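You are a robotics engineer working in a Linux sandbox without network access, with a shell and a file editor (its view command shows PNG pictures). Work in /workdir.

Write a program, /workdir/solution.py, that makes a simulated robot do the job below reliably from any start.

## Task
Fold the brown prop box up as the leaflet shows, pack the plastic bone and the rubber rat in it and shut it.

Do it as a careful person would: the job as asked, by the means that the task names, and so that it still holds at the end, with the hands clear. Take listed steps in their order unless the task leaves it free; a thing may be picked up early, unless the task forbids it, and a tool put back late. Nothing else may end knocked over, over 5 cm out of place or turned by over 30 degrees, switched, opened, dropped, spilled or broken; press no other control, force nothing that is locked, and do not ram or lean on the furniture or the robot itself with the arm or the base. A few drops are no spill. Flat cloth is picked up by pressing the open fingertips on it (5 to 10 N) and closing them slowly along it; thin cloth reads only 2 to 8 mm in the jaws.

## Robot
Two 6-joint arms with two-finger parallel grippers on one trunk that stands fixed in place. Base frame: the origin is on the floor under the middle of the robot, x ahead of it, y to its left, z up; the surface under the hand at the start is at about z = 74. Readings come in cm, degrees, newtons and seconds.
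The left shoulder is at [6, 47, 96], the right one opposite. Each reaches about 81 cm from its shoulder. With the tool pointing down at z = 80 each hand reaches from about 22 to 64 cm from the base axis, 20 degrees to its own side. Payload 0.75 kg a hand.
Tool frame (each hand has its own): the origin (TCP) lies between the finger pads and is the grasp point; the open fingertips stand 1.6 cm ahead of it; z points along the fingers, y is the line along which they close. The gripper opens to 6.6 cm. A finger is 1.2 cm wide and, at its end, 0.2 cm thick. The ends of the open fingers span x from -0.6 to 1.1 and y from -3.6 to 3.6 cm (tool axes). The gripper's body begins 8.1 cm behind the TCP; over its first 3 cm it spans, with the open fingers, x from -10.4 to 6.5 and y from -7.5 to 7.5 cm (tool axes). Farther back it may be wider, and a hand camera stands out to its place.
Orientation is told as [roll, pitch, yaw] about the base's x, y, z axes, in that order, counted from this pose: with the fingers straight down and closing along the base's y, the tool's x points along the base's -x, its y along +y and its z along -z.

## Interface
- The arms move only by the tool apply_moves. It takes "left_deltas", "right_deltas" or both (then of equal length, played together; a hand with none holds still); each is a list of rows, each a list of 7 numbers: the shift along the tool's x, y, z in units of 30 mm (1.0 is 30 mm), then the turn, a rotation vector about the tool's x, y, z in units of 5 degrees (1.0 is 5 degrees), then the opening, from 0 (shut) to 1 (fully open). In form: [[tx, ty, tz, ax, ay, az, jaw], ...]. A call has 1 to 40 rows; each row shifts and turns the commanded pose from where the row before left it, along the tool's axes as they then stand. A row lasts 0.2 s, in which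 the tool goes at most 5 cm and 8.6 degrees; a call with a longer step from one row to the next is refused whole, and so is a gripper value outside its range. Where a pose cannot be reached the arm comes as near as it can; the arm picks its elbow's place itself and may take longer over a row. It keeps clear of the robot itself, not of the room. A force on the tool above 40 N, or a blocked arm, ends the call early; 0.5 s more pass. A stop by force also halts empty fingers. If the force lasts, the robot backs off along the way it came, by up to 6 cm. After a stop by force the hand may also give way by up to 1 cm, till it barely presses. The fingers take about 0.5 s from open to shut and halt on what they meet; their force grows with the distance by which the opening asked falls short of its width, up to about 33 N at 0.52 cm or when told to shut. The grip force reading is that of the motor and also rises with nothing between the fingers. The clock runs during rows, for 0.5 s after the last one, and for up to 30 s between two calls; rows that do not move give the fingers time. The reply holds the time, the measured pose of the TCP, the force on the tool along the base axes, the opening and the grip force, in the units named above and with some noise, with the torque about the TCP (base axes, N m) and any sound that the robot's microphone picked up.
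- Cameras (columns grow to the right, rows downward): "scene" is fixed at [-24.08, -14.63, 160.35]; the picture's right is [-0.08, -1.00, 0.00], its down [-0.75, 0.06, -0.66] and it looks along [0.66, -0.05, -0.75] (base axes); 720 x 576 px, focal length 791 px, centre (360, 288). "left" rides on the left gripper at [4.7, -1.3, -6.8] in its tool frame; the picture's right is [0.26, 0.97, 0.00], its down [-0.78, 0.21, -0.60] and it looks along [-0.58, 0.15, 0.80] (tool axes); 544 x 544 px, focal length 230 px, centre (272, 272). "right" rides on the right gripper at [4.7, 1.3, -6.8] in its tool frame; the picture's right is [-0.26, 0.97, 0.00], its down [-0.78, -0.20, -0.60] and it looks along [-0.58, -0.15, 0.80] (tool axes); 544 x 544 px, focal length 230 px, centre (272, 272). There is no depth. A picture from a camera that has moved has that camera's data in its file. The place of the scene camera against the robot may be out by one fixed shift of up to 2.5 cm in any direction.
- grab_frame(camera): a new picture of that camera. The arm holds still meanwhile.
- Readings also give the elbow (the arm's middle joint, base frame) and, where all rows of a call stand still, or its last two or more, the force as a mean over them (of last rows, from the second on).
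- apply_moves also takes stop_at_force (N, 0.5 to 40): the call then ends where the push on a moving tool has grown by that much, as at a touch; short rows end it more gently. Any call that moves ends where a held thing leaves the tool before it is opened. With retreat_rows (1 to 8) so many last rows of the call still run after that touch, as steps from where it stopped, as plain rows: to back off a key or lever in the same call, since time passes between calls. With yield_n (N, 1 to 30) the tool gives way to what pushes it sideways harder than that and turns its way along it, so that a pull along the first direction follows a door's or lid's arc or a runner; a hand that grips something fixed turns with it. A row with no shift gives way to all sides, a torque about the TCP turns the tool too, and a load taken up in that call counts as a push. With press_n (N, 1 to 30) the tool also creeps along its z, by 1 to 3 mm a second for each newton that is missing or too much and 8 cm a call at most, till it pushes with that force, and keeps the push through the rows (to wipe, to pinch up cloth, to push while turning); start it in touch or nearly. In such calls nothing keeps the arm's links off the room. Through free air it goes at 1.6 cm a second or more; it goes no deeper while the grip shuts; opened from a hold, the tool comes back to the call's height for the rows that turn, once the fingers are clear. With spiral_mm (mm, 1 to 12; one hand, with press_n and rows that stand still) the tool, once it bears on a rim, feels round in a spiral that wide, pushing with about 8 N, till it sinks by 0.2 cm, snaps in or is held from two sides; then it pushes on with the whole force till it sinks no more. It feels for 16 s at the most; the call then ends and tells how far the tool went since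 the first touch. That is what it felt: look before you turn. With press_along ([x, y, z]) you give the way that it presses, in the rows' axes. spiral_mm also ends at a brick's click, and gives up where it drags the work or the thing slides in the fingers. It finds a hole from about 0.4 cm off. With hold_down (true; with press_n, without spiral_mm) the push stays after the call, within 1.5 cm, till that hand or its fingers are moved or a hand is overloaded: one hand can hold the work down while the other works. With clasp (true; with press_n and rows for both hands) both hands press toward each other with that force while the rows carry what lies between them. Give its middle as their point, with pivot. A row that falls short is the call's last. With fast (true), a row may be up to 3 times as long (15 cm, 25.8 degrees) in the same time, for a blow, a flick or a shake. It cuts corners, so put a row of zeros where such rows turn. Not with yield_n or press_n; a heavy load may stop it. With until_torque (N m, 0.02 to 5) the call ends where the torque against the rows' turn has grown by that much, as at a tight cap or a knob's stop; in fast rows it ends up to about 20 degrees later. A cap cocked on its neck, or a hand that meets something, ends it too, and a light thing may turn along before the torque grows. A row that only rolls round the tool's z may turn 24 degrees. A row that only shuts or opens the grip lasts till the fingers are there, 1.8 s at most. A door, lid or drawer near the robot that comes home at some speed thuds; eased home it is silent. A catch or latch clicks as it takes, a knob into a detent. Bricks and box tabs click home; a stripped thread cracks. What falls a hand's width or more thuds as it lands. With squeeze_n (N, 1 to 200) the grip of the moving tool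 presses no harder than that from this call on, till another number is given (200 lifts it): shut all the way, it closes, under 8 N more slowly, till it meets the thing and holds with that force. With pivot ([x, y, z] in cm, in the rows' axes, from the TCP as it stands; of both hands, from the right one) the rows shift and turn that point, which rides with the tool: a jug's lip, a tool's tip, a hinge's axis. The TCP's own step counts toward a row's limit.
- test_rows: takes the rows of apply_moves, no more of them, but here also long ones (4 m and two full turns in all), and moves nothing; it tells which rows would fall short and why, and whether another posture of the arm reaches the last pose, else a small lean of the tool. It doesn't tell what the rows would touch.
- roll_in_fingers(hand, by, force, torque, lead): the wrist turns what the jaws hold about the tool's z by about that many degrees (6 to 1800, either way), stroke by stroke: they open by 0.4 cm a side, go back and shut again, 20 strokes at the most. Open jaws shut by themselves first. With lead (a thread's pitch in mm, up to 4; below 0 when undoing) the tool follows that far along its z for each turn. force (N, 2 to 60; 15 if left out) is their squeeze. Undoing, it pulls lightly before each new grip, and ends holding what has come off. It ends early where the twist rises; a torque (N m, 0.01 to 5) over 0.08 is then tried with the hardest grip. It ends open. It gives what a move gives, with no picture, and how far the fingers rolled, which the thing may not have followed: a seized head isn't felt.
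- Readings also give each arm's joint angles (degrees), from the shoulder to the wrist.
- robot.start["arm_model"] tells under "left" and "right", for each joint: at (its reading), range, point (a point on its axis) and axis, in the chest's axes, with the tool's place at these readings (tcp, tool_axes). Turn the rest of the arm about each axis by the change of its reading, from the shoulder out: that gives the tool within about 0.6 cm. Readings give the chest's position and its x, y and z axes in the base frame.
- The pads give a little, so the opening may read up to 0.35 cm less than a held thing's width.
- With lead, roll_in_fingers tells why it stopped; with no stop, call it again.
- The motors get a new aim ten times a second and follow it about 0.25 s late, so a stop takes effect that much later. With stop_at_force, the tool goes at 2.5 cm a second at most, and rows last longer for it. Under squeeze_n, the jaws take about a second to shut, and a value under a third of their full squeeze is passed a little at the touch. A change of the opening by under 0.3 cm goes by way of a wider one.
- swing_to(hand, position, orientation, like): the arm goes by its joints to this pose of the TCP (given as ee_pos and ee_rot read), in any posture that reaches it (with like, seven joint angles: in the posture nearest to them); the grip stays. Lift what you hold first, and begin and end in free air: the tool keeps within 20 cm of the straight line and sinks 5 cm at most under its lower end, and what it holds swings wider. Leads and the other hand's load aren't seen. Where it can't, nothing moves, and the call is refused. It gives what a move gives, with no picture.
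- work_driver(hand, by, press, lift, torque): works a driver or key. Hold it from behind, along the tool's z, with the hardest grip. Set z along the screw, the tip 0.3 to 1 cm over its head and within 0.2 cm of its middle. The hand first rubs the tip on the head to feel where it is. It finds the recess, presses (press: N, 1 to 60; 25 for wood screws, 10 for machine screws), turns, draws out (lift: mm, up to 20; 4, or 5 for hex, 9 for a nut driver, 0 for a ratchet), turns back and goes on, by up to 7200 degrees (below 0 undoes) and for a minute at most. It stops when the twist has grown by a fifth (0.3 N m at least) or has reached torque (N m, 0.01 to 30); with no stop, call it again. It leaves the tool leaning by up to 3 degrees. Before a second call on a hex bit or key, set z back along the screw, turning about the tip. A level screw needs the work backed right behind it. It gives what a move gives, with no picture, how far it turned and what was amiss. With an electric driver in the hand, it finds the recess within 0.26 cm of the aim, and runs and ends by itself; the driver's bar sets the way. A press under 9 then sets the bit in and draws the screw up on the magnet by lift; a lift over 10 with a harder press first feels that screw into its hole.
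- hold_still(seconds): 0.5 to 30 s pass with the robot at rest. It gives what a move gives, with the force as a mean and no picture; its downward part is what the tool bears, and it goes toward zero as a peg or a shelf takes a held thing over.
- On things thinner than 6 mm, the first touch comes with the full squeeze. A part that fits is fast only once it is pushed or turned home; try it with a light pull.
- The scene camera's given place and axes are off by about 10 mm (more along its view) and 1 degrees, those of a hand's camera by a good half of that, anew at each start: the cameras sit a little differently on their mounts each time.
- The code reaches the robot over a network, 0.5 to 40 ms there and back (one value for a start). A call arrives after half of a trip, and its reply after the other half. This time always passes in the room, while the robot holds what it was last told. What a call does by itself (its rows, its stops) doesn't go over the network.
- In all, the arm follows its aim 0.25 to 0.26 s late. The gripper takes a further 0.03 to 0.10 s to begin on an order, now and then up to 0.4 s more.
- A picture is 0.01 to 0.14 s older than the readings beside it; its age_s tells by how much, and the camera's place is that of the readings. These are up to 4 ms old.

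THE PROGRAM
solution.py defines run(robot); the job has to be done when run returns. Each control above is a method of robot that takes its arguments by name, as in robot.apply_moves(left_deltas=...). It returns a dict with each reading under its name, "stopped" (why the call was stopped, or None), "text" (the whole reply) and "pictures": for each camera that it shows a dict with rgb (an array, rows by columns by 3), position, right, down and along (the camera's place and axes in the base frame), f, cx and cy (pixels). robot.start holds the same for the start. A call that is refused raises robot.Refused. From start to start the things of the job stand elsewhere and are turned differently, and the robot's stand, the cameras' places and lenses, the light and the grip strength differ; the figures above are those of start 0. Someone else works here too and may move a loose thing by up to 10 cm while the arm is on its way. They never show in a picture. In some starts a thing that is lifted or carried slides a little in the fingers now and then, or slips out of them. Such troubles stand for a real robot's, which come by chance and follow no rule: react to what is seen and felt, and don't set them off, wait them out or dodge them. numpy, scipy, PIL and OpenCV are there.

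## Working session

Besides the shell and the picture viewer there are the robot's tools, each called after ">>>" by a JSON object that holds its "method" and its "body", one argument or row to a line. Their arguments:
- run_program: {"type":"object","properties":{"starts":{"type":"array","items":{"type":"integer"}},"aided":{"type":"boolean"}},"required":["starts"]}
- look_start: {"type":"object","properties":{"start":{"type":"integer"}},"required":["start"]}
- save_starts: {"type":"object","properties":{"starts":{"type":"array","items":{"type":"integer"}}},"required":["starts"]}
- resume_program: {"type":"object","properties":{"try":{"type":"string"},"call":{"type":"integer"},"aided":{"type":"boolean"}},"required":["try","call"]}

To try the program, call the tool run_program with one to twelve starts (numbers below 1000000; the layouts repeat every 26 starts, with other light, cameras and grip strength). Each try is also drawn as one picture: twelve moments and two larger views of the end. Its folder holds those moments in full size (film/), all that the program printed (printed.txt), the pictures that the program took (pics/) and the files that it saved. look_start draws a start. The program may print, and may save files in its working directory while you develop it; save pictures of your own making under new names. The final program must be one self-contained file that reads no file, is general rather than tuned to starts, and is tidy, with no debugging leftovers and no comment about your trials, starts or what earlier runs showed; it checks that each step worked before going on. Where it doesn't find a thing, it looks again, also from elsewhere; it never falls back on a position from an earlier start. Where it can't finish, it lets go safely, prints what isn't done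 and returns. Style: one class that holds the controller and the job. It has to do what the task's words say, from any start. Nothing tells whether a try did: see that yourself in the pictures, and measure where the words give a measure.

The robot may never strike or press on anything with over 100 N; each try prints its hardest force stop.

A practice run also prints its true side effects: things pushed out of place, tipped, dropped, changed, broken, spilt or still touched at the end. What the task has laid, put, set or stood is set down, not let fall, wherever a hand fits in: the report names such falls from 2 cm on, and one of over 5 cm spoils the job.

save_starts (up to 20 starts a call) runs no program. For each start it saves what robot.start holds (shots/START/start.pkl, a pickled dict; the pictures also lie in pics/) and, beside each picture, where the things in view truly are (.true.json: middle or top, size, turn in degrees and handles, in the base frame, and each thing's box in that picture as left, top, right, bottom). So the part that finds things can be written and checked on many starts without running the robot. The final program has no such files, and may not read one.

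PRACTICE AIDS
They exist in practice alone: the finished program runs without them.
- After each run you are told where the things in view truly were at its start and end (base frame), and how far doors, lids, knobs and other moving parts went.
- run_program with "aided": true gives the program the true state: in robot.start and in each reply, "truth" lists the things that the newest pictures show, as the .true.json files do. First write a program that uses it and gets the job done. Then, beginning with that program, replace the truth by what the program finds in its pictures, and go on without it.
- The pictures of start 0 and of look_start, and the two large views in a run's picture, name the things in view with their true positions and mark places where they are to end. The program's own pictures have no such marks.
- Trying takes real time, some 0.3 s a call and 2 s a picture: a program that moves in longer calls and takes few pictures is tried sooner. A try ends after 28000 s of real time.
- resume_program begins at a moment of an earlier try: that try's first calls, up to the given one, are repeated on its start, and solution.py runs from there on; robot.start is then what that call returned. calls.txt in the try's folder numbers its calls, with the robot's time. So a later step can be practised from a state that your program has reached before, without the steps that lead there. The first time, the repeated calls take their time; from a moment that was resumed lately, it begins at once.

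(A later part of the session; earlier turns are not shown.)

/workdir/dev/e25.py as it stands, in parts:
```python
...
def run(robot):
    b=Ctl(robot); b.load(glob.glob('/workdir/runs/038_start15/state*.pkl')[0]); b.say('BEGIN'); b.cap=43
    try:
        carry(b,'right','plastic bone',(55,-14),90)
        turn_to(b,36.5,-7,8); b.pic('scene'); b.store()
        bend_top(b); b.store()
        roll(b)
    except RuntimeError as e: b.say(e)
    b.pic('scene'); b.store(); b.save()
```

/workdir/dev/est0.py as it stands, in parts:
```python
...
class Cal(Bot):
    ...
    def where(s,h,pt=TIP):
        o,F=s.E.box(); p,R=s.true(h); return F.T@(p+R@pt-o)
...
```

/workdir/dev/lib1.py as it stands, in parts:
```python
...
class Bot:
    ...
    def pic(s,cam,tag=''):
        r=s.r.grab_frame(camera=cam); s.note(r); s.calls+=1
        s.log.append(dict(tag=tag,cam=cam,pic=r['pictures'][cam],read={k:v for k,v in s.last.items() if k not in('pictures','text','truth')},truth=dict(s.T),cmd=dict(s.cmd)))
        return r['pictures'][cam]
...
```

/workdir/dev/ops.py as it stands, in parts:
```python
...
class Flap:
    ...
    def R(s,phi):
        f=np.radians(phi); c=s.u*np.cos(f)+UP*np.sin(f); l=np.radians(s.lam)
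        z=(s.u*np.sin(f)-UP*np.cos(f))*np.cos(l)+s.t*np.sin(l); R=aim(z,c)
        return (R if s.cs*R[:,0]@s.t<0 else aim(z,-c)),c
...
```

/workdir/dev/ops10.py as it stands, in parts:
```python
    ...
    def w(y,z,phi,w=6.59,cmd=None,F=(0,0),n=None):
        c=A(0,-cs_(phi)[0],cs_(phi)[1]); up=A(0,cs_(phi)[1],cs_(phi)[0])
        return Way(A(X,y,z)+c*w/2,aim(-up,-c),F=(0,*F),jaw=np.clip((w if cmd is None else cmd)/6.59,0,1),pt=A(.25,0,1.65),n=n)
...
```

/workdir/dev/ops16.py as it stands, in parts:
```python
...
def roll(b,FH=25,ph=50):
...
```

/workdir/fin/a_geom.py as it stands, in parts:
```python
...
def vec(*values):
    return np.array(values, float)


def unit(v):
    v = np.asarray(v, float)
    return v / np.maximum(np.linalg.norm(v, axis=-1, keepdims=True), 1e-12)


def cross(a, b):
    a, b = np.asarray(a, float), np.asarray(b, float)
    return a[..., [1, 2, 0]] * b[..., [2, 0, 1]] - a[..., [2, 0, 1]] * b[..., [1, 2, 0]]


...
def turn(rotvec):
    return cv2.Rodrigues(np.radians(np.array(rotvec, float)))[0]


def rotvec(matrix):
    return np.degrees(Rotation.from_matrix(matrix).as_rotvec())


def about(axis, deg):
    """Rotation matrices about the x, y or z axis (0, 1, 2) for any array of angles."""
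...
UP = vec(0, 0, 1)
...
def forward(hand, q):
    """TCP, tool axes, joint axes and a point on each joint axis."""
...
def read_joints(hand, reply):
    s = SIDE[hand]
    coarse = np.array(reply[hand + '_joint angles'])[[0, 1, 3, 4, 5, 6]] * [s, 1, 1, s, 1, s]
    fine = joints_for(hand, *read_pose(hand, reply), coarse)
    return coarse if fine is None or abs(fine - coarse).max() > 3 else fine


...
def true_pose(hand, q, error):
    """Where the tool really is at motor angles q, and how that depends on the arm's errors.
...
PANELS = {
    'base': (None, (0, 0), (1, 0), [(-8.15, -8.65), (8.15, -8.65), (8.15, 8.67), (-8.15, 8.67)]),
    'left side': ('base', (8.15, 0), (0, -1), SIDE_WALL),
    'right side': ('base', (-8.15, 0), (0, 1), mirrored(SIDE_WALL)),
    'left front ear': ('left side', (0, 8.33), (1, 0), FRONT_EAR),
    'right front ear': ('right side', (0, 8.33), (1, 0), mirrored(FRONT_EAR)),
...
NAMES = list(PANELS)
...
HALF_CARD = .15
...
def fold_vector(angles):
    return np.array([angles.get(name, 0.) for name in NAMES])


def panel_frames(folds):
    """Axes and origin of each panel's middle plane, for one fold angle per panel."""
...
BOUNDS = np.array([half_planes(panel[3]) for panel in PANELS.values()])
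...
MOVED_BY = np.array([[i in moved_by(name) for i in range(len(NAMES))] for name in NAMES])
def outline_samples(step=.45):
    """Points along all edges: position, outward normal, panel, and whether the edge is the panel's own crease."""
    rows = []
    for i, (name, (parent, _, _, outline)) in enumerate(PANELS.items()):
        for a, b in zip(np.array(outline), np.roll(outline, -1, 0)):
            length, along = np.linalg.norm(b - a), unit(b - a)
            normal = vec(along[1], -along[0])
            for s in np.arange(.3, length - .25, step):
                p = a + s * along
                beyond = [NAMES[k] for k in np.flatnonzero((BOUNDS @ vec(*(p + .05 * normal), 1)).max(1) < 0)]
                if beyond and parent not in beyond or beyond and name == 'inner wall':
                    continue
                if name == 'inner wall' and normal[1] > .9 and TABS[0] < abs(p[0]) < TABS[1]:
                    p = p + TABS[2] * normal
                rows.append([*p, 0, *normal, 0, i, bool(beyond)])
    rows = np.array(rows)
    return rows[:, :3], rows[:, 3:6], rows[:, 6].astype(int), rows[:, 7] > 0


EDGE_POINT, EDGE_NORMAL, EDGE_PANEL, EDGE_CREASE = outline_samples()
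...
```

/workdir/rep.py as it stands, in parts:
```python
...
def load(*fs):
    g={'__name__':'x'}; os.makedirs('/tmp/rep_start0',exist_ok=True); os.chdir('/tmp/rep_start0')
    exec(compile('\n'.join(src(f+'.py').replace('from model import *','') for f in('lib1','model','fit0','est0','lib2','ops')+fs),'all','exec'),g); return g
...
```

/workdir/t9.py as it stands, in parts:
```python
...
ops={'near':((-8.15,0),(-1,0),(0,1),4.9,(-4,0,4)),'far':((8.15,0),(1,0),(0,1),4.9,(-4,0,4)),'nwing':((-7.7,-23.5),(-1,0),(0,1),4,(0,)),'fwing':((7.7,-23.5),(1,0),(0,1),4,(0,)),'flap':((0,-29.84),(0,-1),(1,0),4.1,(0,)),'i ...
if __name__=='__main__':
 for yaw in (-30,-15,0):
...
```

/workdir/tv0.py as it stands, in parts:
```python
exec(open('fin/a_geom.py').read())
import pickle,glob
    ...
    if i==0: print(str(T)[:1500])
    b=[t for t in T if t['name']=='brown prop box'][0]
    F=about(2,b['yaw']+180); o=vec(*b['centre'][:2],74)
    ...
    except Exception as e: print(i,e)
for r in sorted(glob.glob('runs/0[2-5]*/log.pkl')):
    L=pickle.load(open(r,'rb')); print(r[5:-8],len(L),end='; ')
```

```bash
cd /workdir; cat > fin/b_vision.py <<'EOF'


# ---------------------------------------------------------------- seeing the box

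CARD_TINT = .11     # how much redder (log red/green) the card is than the table top


def log_colours(rgb):
    image = cv2.log(cv2.GaussianBlur(rgb.astype(np.float32), (0, 0), .8) + 4)
    return image[..., 0] - image[..., 1], image[..., 0] - image[..., 2], image.mean(2)


def table_colour(rgb):
    """Tint, warmth and brightness of the table top, in a picture of both table and card."""
    tint, warmth, light = (x[::3, ::3] for x in log_colours(rgb))
    usable = (light > np.percentile(light, 85) - .6) & (warmth - tint > .08)
    bins = np.arange(-.1, .4, .005)
    counts = np.convolve(np.histogram(tint[usable], bins)[0], np.hanning(7), 'same')
    gap = round(CARD_TINT / .005)
    table = usable & (abs(tint - bins[np.argmax(counts[:-gap] * counts[gap:])]) < .025)
    return vec(*(np.median(x[table]) for x in (tint, warmth, light))) if table.sum() > 200 else None


@dataclass
class View:
    """A picture, prepared for fitting; `axes` (rows: right, down, along) and `eye` are in the box frame."""
    f: float
    centre: np.ndarray
    tint: np.ndarray
    warmth: np.ndarray
    light: np.ndarray
    hidden: np.ndarray
    card: np.ndarray
    slopes: np.ndarray
    axes: np.ndarray = None
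    eye: np.ndarray = None

    def project(self, points):
        local = (points - self.eye) @ self.axes.T
        return local[..., :2] / np.maximum(local[..., 2:], .3) * self.f + self.centre, local

    def rays(self, pixels):
        flat = (pixels - self.centre) / self.f
        return unit(np.concatenate([flat, np.ones(flat.shape[:-1] + (1,))], -1) @ self.axes)

    def moved(self, change):
        return replace(self, eye=self.eye + change[:3], axes=self.axes @ turn(change[3:6]).T)


def prepare(picture, table):
    tint, warmth, light = (x - np.float32(t) for x, t in zip(log_colours(picture['rgb']), table))
    dark = ((light < -.55) & (warmth < -.14) & (tint < .03) | (light < -2.1)).astype(np.uint8)
    hidden = cv2.dilate(cv2.morphologyEx(dark, cv2.MORPH_OPEN, np.ones((7, 7))), np.ones((9, 9))).astype(np.float32)
    card = np.clip(tint / CARD_TINT, 0, 1)
    slopes = cv2.merge([cv2.Sobel(x, -1, *d, scale=1 / 8) for x in (card, light) for d in ((1, 0), (0, 1))])
    return View(picture['f'], vec(picture['cx'] - .5, picture['cy'] - .5), tint, warmth, light, hidden,
                (2 * card - 1) * (1 - hidden), slopes)


def sample(image, pixels, outside=0):
    flat = np.clip(pixels, -99, 9999).reshape(len(pixels), -1, 2).astype(np.float32)
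    values = cv2.remap(image, flat, None, cv2.INTER_LINEAR, borderValue=outside)
    return values.reshape(pixels.shape[:-1] + image.shape[2:])


def first_hit(eye, rays, axes, origins):
    """Distance to the first panel along each ray (inf for none), and that panel."""
    start = np.einsum('kij,ki->kj', axes, eye - origins)
    local = rays @ axes
    distance = -start[:, 2:] / np.where(abs(local[..., 2]) < 1e-6, 1e-6, local[..., 2])
    at = start[:, None, :2] + distance[..., None] * local[..., :2]
    inside = (at @ BOUNDS[..., :2].transpose(0, 2, 1) + BOUNDS[:, None, :, 2]).max(2) < 0
    distance = np.where(inside & (distance > 0), distance, np.inf)
    return distance.min(0), distance.argmin(0)


def visible_edges(view, folds):
    """The edges that should show: point, pixel, outward image normal, panel, and whether no card lies behind."""
    axes, origins = panel_frames(folds)
    frame = axes[EDGE_PANEL]
    point = np.einsum('nij,nj->ni', frame, EDGE_POINT) + origins[EDGE_PANEL]
    pixel, local = view.project(point)
    keep = (local[:, 2] > 1.5) & (sample(view.hidden, pixel, 1) < .1)
    if not keep.any():
        return None
    point, frame, panel, crease = point[keep], frame[keep], EDGE_PANEL[keep], EDGE_CREASE[keep]
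    out, face = np.einsum('nij,nj->ni', frame, EDGE_NORMAL[keep]), frame[..., 2]
    depth = np.linalg.norm(point - view.eye, axis=1)
    ray = (point - view.eye) / depth[:, None]
    across = unit(cross(cross(face, out), ray))
    across *= np.sign((across * out).sum(1, keepdims=True) + 1e-9)
    thick = HALF_CARD * np.where(crease[:, None], across, face * np.sign((face * across).sum(1, keepdims=True)))
    beyond = unit(point + thick + across * np.maximum(.32, 3 * depth / view.f)[:, None] - view.eye)
    distance, behind = (x.reshape(2, -1) for x in first_hit(view.eye, np.vstack([ray, beyond]), axes, origins))
    free = np.isinf(distance[1])
    flush = (abs((axes[behind[1], :, 2] * face).sum(1)) > .94) & (abs(distance[1] - depth) < 1.2)
    seen = (distance.min(0) > depth - .5) & (free | ~flush & (~crease | (distance[1] > depth + 1)))
    rim = seen & ~crease & ((out * ray).sum(1) < 0) & (2 * (thick * across).sum(1) * view.f / depth > 3)
    index = np.r_[np.flatnonzero(seen), np.flatnonzero(rim)]
    if len(index) < 3:
        return None
    point = np.vstack([(point + thick)[seen], (point - thick)[rim]])
    pixel = view.project(point)[0]
    along = unit(view.project(point + .05 * cross(face, out)[index])[0] - pixel)
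    normal = along[:, ::-1] * [1, -1]
    normal *= np.sign(((view.project(point + .05 * across[index])[0] - pixel) * normal).sum(1, keepdims=True))
    return point, pixel, normal, panel[index], np.r_[free[seen], np.zeros(rim.sum(), bool)]


def edge_strength(view, pixel, normal, free, offsets):
    """How clear an edge is (1: just visible) at each offset along the normals."""
    at = pixel[:, None] + offsets[:, None] * normal[:, None]
    along = normal[:, None, ::-1] * [2, -2]
    slopes = sum(sample(view.slopes, at + k * along) for k in (-1, 0, 1)) / 3
    card, light = ((slopes[..., k:k + 2] * normal[:, None]).sum(-1) for k in (0, 2))
    return np.where(free[:, None], -card / .07, abs(light) / .022) * (sample(view.hidden, at, 1) < .1)


def silhouette(view, folds, shrink):
    axes, origins = panel_frames(folds)
    mask = np.zeros([n // shrink for n in view.card.shape], np.uint8)
    for (_, _, _, outline), frame, origin in zip(PANELS.values(), axes, origins):
        corners = view.project(np.array(outline) @ frame[:, :2].T + origin)[1]
        if corners[:, 2].min() < 1:
            clipped = []
            for a, b in zip(corners, np.roll(corners, -1, 0)):
                clipped += [a] * int(a[2] >= 1)
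                if (a[2] >= 1) != (b[2] >= 1):
                    clipped.append(a + (b - a) * (1 - a[2]) / (b[2] - a[2]))
            if not clipped:
                continue
            corners = np.array(clipped)
        pixels = (corners[:, :2] / corners[:, 2:] * view.f + view.centre + .5) / shrink - .5
        cv2.fillConvexPoly(mask, (pixels * 8).astype(np.int32), 1, shift=3)
    return mask


def likeness(view, folds, small_card):
    """How well a folded state explains the picture (a log-likelihood, roughly)."""
    score = .1 * (small_card * silhouette(view, folds, 4)).sum()
    edges = visible_edges(view, folds)
    if edges:
        _, pixel, normal, _, free = edges
        strength = edge_strength(view, pixel, normal, free, vec(-1.5, 0, 1.5)).max(1)
        score += (np.clip(strength, .4, 2.2) - 1.2).sum()
    return score


def scan_crease(view, folds, index, mean, spread):
    """The most likely angle of one crease."""
    small_card = cv2.resize(view.card, None, fx=.25, fy=.25, interpolation=cv2.INTER_AREA)

    def score(angle):
        trial = folds.copy()
        trial[index] = angle
        return likeness(view, trial, small_card) - ((angle - mean) / spread) ** 2

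    best = max(np.arange(max(0, mean - 3 * spread), min(135, mean + 3 * spread) + 4, 4), key=score)
    return max((best - 2, best, best + 2), key=score)


def table_grid(view, image, middle, half, step, height=0., outside=0):
    """An image seen from above; row and column run along x and y of the view's frame."""
    ticks = np.arange(-half, half + step / 2, step)
    points = np.stack(np.broadcast_arrays(middle[0] + ticks[:, None], middle[1] + ticks, height), -1)
    pixel, local = view.project(points)
    return sample(image, np.where(local[..., 2:] > 1, pixel, -99), outside)


def search_box(view, folds, shift, spin):
    """Coarse search on the table: the box's likely (x, y, yaw) in its assumed frame, within so much shift and spin."""
    step, half, middle = .5, 32, vec(0, -7)
    reach = int(np.ceil(shift / step)) * step
    seen = table_grid(view, cv2.blur(view.card, (3, 3)), middle, half + reach, step)
    ticks = np.arange(-half, half + step / 2, step)
    axes, origins = panel_frames(folds)
    near = np.arange(-reach, reach + step / 2, step)
    found = []
    for yaw in np.linspace(-spin, spin, 2 * int(spin / 3) + 1):
        shape = np.zeros((len(ticks), len(ticks)), np.uint8)
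        for (_, _, _, outline), frame, origin in zip(PANELS.values(), axes, origins):
            corners = (np.array(outline) @ frame[:, :2].T + origin) @ about(2, yaw).T - view.eye
            ground = view.eye[:2] - corners[:, :2] * view.eye[2] / np.minimum(corners[:, 2:], -.25 * view.eye[2])
            cv2.fillConvexPoly(shape, ((ground - middle + half)[:, ::-1] * 8 / step).astype(np.int32), 1, shift=3)
        template = 2. * shape - cv2.dilate(shape, np.ones((13, 13)))
        score = cv2.matchTemplate(seen, template.astype(np.float32), cv2.TM_CCORR)
        score -= 20 * ((near[:, None] ** 2 + near ** 2) / shift ** 2 + (yaw / spin) ** 2)
        i, j = np.unravel_index(score.argmax(), score.shape)
        found.append((score[i, j], near[i], near[j], yaw))
    return vec(*max(found)[1:])


def fit_edges(view, folds, prior, start):
    """Refine the camera's pose against the box and the fold angles, from `start`, as changes to `view` and `folds`.

    Gives the changes, their covariance, the number of outline points matched and their share of all.
    """
    stiffness, change, covariance, hits = np.linalg.inv(prior), start.copy(), prior, np.zeros(0, bool)
    for blur in (9, 6, 4, 2.8, 2, 1.4, 1.1, 1):
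        now, angles = view.moved(change), folds + change[6:]
        edges = visible_edges(now, angles)
        if edges is None:
            return change, prior, 0, 0
        point, pixel, normal, panel, free = edges
        offsets = np.linspace(-1, 1, 41) * max(5, 3 * blur)
        strength = edge_strength(now, pixel, normal, free, offsets)
        peak = (strength[:, 1:-1] > np.maximum(1, strength[:, :-2])) & (strength[:, 1:-1] >= strength[:, 2:])
        merit = peak * np.minimum(strength[:, 1:-1], 3) * np.exp(-(offsets[1:-1] / blur) ** 2 / 8)
        rows, j = np.arange(len(point)), merit.argmax(1) + 1
        before, at, after = strength[rows, j - 1], strength[rows, j], strength[rows, j + 1]
        miss = offsets[j] + (offsets[1] - offsets[0]) * (before - after) / np.minimum(2 * (before - 2 * at + after), -1e-6)
        found = merit.max(1) > 0
        local = now.project(point)[1]
        pull = np.c_[normal, -(normal * local[:, :2]).sum(1) / local[:, 2]] * now.f / local[:, 2:] @ now.axes
        axes, origins = panel_frames(angles)
        hinge = np.einsum('kij,kj->ki', axes[..., :2], [panel[2] for panel in PANELS.values()])
        pivot = np.einsum('kij,kj->ki', axes[..., :2], [panel[1] for panel in PANELS.values()]) + origins
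        swing = (cross(point, pull) @ hinge.T - pull @ cross(hinge, pivot).T) * MOVED_BY[panel]
        jacobian = np.c_[-pull, np.radians(-cross(point - now.eye, pull)), np.radians(swing)]
        noise = np.hypot(blur, .04 * now.f / local[:, 2]) * np.where(free, 1, 1.3)
        weight = found * np.where(free, .3, .15 if blur < 5 else .03) / noise ** 2 / (1 + (miss / noise) ** 2 / 2) ** 2
        covariance = np.linalg.inv(jacobian.T @ (jacobian * weight[:, None]) + stiffness)
        change = change + covariance @ (jacobian.T @ (weight * np.where(found, miss, 0)) - stiffness @ change)
        hits = (found & (abs(miss) < 2 * noise))[free]
    return change, covariance, hits.sum(), hits.sum() / max(len(hits), 1)


def fit_box(view, folds, prior):
    """Search for the box, scan the doubtful creases and refine; gives what fit_edges gives."""
    spread, start = np.sqrt(np.diag(prior)), np.zeros(len(prior))
    shift = np.hypot(spread[:2].max(), np.radians(spread[3:5].max()) * view.eye[2])
    if shift > .4:
        x, y, yaw = search_box(view, folds, min(3 * shift, 40), min(3 * spread[5] + 3, 75))
        start[:3], start[5] = about(2, -yaw) @ (view.eye - vec(x, y, 0)) - view.eye, -yaw
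    doubtful = np.flatnonzero(spread[6:] > 4)
    for _ in range(2 if len(doubtful) else 1):
        for i in doubtful:
            start[6 + i] = scan_crease(view.moved(start), folds + start[6:], i, folds[i], spread[6 + i]) - folds[i]
        result = fit_edges(view, folds, prior, start)
        start = result[0].copy()
    return result
EOF
cat > tv1.py <<'EOF'
exec(open('fin/a_geom.py').read()); exec(open('fin/b_vision.py').read())
import pickle,glob,sys,time
cv2.setNumThreads(1)
np.set_printoptions(precision=2,suppress=True,linewidth=170)
def overlay(rgb,view,folds,col=None):
    e=visible_edges(view,folds)
    if e:
        for uv,fr in zip(e[1],e[4]): cv2.circle(rgb,tuple((uv*16).astype(int).tolist()),18,col or ((0,255,0) if fr else (0,200,255)),-1,cv2.LINE_AA,4)
    return rgb
def cases():
    for r in sorted(glob.glob('runs/0[2-5]*/log.pkl')):
        sts=sorted(glob.glob(r[:-7]+'state*.pkl'))
        if not sts: continue
        x,P=pickle.load(open(sts[-1],'rb'))['E']
        for k,e in enumerate(pickle.load(open(r,'rb'))):
            if e['cam']=='scene': continue
            yield r[5:8]+r[14:16]+f'/{k}',e,x,P
def camera(h,pic,read,x,o,yaw):
    x=x[:30] if h=='left' else x[30:60]; q=read_joints(h,read); p0,Rr=forward(h,q)[:2]; p,R,J=true_pose(h,q,x)
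    Rc=np.array([pic['right'],pic['down'],pic['along']]).T
    c=p+R@(Rr.T@(pic['position']-p0)+x[6:9]); Rc=R@turn(x[9:12])@Rr.T@Rc; u,_,vt=np.linalg.svd(Rc); F=about(2,yaw)
    return (u@vt).T@F,F.T@(c-o)
if __name__=='__main__':
    tabs={}; rng=np.random.default_rng(0); tiles=[]; prev={}; t0=time.time(); n=0; out=[]
    for name,e,x,P in cases():
        h=e['cam']; key=(name[3:5],h)
        if key not in tabs: tabs[key]=table_colour(e['pic']['rgb']); print(key,tabs[key])
        T=e['truth']; b=T['brown prop box']; folds=fold_vector({k:t['now'] for k,t in T.items() if 'now' in t})
        if name[:3] not in sys.argv[1].split(',') and sys.argv[1]!='all': continue
        v=prepare(e['pic'],tabs[key]); d=rng.normal(size=3)*[.8,.8,2]
        o=vec(*b['centre'][:2],74); yaw=b['yaw']+180
        a0,e0=camera(h,e['pic'],e['read'],x,o,yaw)
        v.axes,v.eye=camera(h,e['pic'],e['read'],x,o+[d[0],d[1],0],yaw+d[2])
        G=np.zeros((6,3)); G[0,0]=G[1,1]=G[5,2]=-1; G[:3,2]=-np.radians(cross(UP,v.eye))
        S=np.zeros((21,21)); S[:6,:6]=G@np.diag([1.2,1.2,3.])**2@G.T+np.diag([.12]*3+[.4]*3)**2
        ch=abs(folds-prev.get(name[:5],folds))>4; prev[name[:5]]=folds; sd=np.where(ch,12,np.where(folds>1,2,.5)); S[6:,6:]=np.diag(sd**2)
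        f0=folds+rng.normal(size=15)*sd*.7
        c,C,nh,sh=fit_box(v,f0,S); w=v.moved(c); n+=1
        dR=w.axes.T@a0; pe=w.eye+dR@(vec(e0[0],e0[1],0)-e0)-vec(e0[0],e0[1],0)
        fe=f0+c[6:]-folds; s=np.sqrt(np.diag(C))[6:]
        print(name,h[0],f'z{e0[2]:.0f} n{nh} {sh:.2f}',pe,f'{rotvec(dR)[2]:.1f}',' '.join(f"{''.join(z[0] for z in NAMES[i].split())}{folds[i]:.0f}:{fe[i]:+.0f}~{s[i]:.0f}" for i in range(1,15) if ch[i] or abs(fe[i])>4))
        im=overlay(e['pic']['rgb'].copy(),w,f0+c[6:]); cv2.putText(im,name,(5,20),0,.7,(255,255,0),2); tiles.append(im)
    print((time.time()-t0)/n)
    tiles=tiles[::max(1,len(tiles)//12)][:12]; tiles+=[tiles[0]*0]*(12-len(tiles))
    cv2.imwrite('v/a.png',cv2.resize(np.vstack([np.hstack(tiles[i:i+4]) for i in(0,4,8)]),None,fx=.85,fy=.85,interpolation=cv2.INTER_AREA)[...,::-1])
EOF
export OMP_NUM_THREADS=1; python3 tv1.py 024,025,040,050,051,052
```

```text
('15', 'right') [0.11 0.37 4.89]
('41', 'right') [0.03 0.2  4.85]
('67', 'right') [0.09 0.33 4.84]
('93', 'right') [0.01 0.24 4.85]
('15', 'left') [0.06 0.19 4.62]
02415/0 r z18 n177 0.83 [-0.04 -0.27 -0.04] 0.1 
02415/1 r z14 n128 0.81 [-0.01 -0.19 -0.03] 0.2 
02415/2 r z21 n126 0.83 [-0.03 -0.08  0.03] -0.0 
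02415/4 l z16 n171 0.79 [ 0.09 -0.05 -0.05] -0.2 
02415/5 l z16 n104 0.67 [ 0.09 -0.11 -0.  ] -0.2 
02415/6 l z15 n236 0.74 [ 0.08 -0.13  0.02] -0.2 
02415/7 l z19 n23 0.14 [ 0.08 -2.2   0.01] 10.0 
02415/8 l z16 n265 0.84 [ 0.11 -0.03  0.05] -0.2 
02415/9 l z18 n265 0.82 [ 0.04 -0.05  0.03] -0.0 
02415/10 l z13 n236 0.85 [0.11 0.05 0.03] -0.3 
02415/11 l z16 n270 0.84 [ 0.03 -0.07 -0.05] -0.1 
02415/12 l z13 n269 0.84 [ 0.07 -0.05 -0.02] -0.1 
02515/0 r z17 n81 0.71 [ 0.24 -0.13 -0.04] -0.6 
04015/1 l z17 n28 0.18 [ 1.89 -3.29  0.02] -5.4 
04015/2 l z14 n12 0.44 [0.69 1.37 0.  ] -4.2 ls78:-6~10 lfe75:-4~3 fw44:-8~7 wt46:-2~9
04015/3 l z10 n40 0.16 [-5.78 -1.67  0.01] -0.2 fw20:-13~2 wt51:-17~4
04015/4 l z13 n114 0.70 [ 0.18 -0.06 -0.14] -0.5 lfe102:-15~2 rfe99:+5~12 fw92:+0~1
04015/5 l z12 n91 0.57 [ 0.15 -0.04 -0.08] -0.7 lfe97:+10~12 rfe95:-14~1
04015/6 l z13 n89 0.55 [ 0.1  -0.03 -0.05] -0.4 lfe106:+3~12 rfe106:-17~1 wt65:-2~1
04015/7 l z13 n84 0.53 [ 0.08  0.06 -0.07] -0.5 lfe114:+15~12 rfe114:+5~12 wt72:-2~1
04015/8 l z13 n80 0.54 [ 0.12  0.08 -0.03] -0.7 lfe120:+1~11 rfe122:-5~12 wt76:-3~1
04015/9 l z14 n29 0.26 [-0.53 -1.65  0.02] 9.5 
04015/10 l z13 n42 0.28 [-0.04  0.02  0.11] -3.4 lfe129:-16~4 rfe131:+18~12
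04015/11 l z13 n35 0.29 [ 0.1  -0.16  0.05] -5.8 lfe134:-16~3
04015/12 l z13 n18 0.16 [-0.91 -0.25  0.02] -5.8 lfe121:-3~6 rfe122:-27~1 wt71:+17~2
04015/13 l z13 n10 0.18 [-0.45 -0.71 -0.01] -2.3 ls90:-9~6 rs90:-7~12 lfe90:-9~6 rfe90:+10~12 fw81:-15~4 wt80:-15~9 iw39:-9~11
04015/14 l z13 n5 0.10 [-0.69 -2.88 -0.01] 3.4 fw82:-6~1
04015/15 l z12 n7 0.17 [ 0.21 -1.55 -0.01] -1.9 iw49:-15~6
04015/16 l z12 n8 0.19 [-1.3  -1.61 -0.01] -1.1 iw54:+22~3
04015/17 l z12 n14 0.61 [ 0.67  0.09 -0.  ] -0.4 
04015/18 l z11 n3 0.05 [-0.11 -0.47 -0.01] -2.2 fw89:+7~3 wt81:-4~9 iw86:+4~8
04015/19 l z17 n16 0.23 [-0.94 -2.34  0.  ] 1.4 ls86:-3~7 lfe82:-7~8 rfe83:-5~4 fw43:-1~7 wt51:-7~10 iw44:+5~10
05015/1 r z14 n26 0.21 [-0.17 -0.56 -0.08] 6.4 
05015/2 r z14 n45 0.23 [-0.21 -0.44 -0.02] 4.2 wt88:-1~8 iw91:-4~8
05015/3 r z14 n57 0.29 [-0.13 -0.12  0.07] 2.4 wt95:+8~12 iw86:-6~12
05015/4 r z18 n152 0.72 [-0.61 -0.26 -0.  ] -1.1 
05015/5 r z16 n57 0.85 [-0.15 -0.28 -0.  ] 0.1 llw60:-14~12
05015/6 r z18 n69 0.79 [-0.23 -0.19 -0.07] -0.8 
05115/1 r z18 n139 0.80 [-0.31 -0.33 -0.03] -0.5 
05115/2 r z18 n194 0.88 [-0.25 -0.1  -0.09] -0.6 llw94:-2~1
05115/4 r z16 n65 0.66 [-0.02 -0.16 -0.03] -0.9 rlw100:-12~12
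05115/5 r z18 n169 0.84 [-0.   -0.09  0.03] -0.4 lbe83:-1~1
05215/2 r z15 n19 0.18 [-1.66  0.94  0.01] -1.8 
05215/4 r z21 n36 0.32 [-1.03  2.78 -0.02] -0.8 lf80:+2~2
05215/6 r z26 n0 0.00 [ 0.33 -0.02 -0.  ] -1.6 lf92:+4~12
05215/8 r z26 n5 0.05 [-6.27  1.14 -0.02] -10.9 lf101:-0~12
05215/10 r z27 n103 0.96 [ 0.16 -0.23 -0.03] 0.1 l0:+1~1 lf72:+0~2
05215/11 l z17 n196 0.77 [-0.    0.03 -0.04] -0.0 
05215/13 r z8 n91 0.51 [-0.29 -0.45 -0.07] -0.5 
05215/15 r z8 n89 0.58 [-0.42 -0.43 -0.06] -0.9 
05215/17 r z22 n51 0.59 [0.03 0.06 0.01] 0.2 
05215/19 r z21 n82 0.63 [0.02 0.21 0.1 ] 0.4 
05215/21 r z17 n85 0.72 [-0.05  0.11  0.09] -0.1 
05215/23 r z18 n96 0.68 [0.13 0.11 0.09] -0.4 
0.22067470462233932
```

View /workdir/v/a.png

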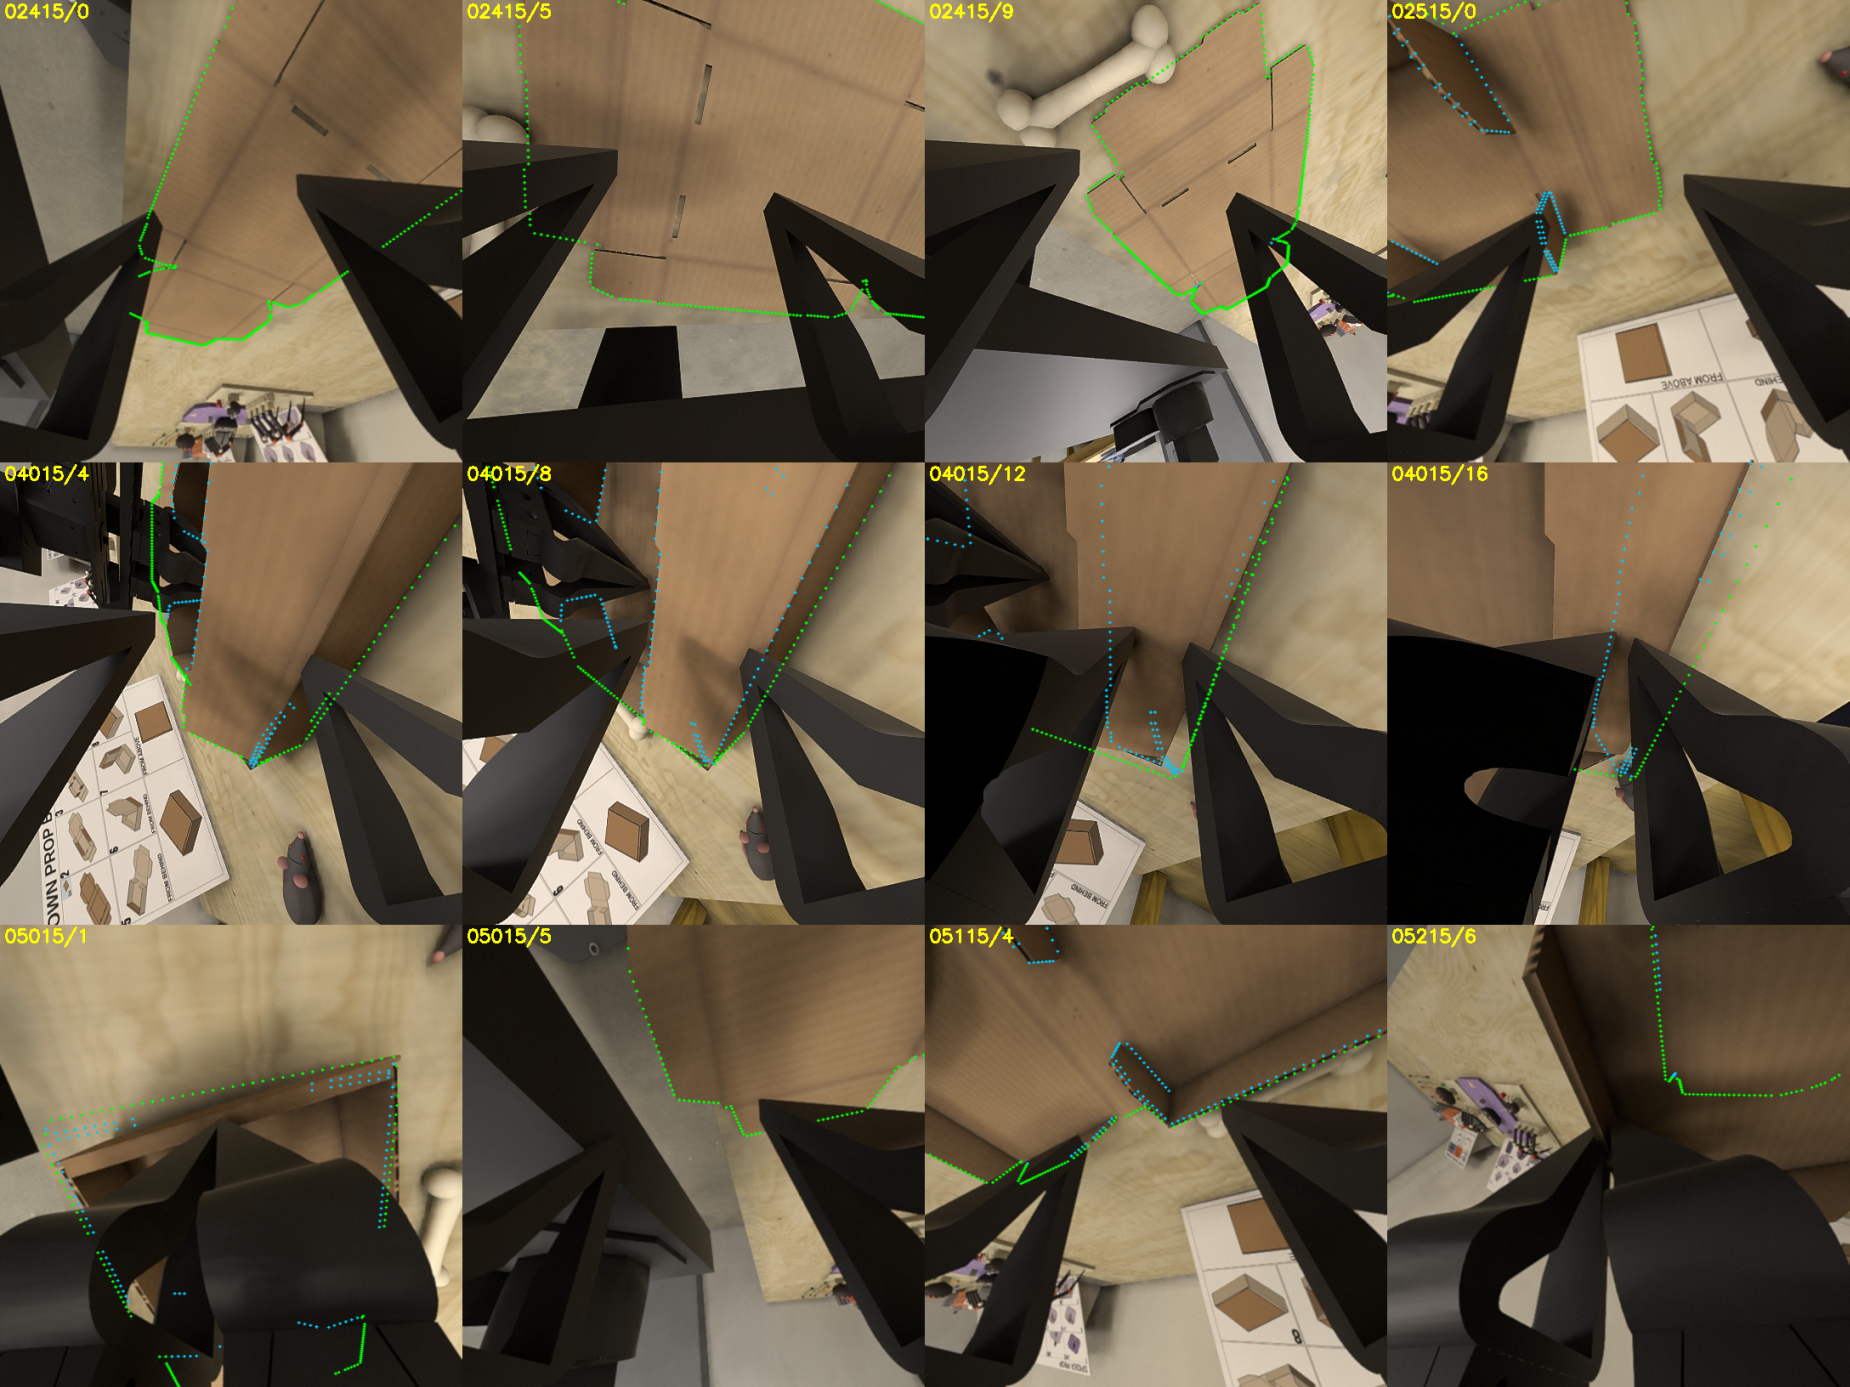

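```bash
cd /workdir; cat > tv2.py <<'EOF'
exec(open('tv1.py').read().split("if __name__")[0])
tabs={}; tiles=[]
for name,e,x,P in cases():
    key=(name[3:5],e['cam'])
    if key not in tabs: tabs[key]=table_colour(e['pic']['rgb'])
    if name in('02415/9','02515/0','04015/8','05015/1','05215/6','03641/8','03667/8','03693/8'):
        v=prepare(e['pic'],tabs[key]); print(name,tabs[key],table_colour(e['pic']['rgb']))
        H=np.zeros((272,272,3),np.uint8)
        h=np.histogram2d(v.light.ravel(),v.tint.ravel(),bins=136,range=[[-3,1],[-.2,.4]])[0]; h2=np.histogram2d(v.light.ravel(),v.warmth.ravel(),bins=136,range=[[-3,1],[-.6,.6]])[0]
        f=lambda h:cv2.cvtColor(cv2.resize((np.log1p(h[::-1])*40).clip(0,255).astype(np.uint8),(272,272)),cv2.COLOR_GRAY2RGB)
        a,b=f(h),f(h2); a[:,90]=a[68]=a[136]=a[204]=(255,0,0); b[:,136]=b[68]=b[136]=b[204]=(255,0,0); a[:,140]=(0,255,0)
        tiles.append(np.hstack([cv2.resize(e['pic']['rgb'],(272,272)),a,b]))
cv2.imwrite('v/a.png',np.vstack([np.hstack(tiles[i:i+2]) for i in range(0,len(tiles)-1,2)])[...,::-1])
EOF
python3 tv2.py
```

```text
02415/9 [0.06 0.19 4.62] [0.1  0.33 5.11]
02515/0 [0.11 0.37 4.89] [0.12 0.39 4.97]
03641/8 [0.03 0.2  4.85] [0.04 0.24 4.92]
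03667/8 [0.09 0.33 4.84] [0.1  0.37 4.75]
03693/8 [0.01 0.24 4.85] [0.01 0.25 4.88]
04015/8 [0.06 0.19 4.62] [0.11 0.36 5.03]
05015/1 [0.11 0.37 4.89] [0.11 0.38 5.05]
05215/6 [0.11 0.37 4.89] [0.11 0.38 4.93]
```

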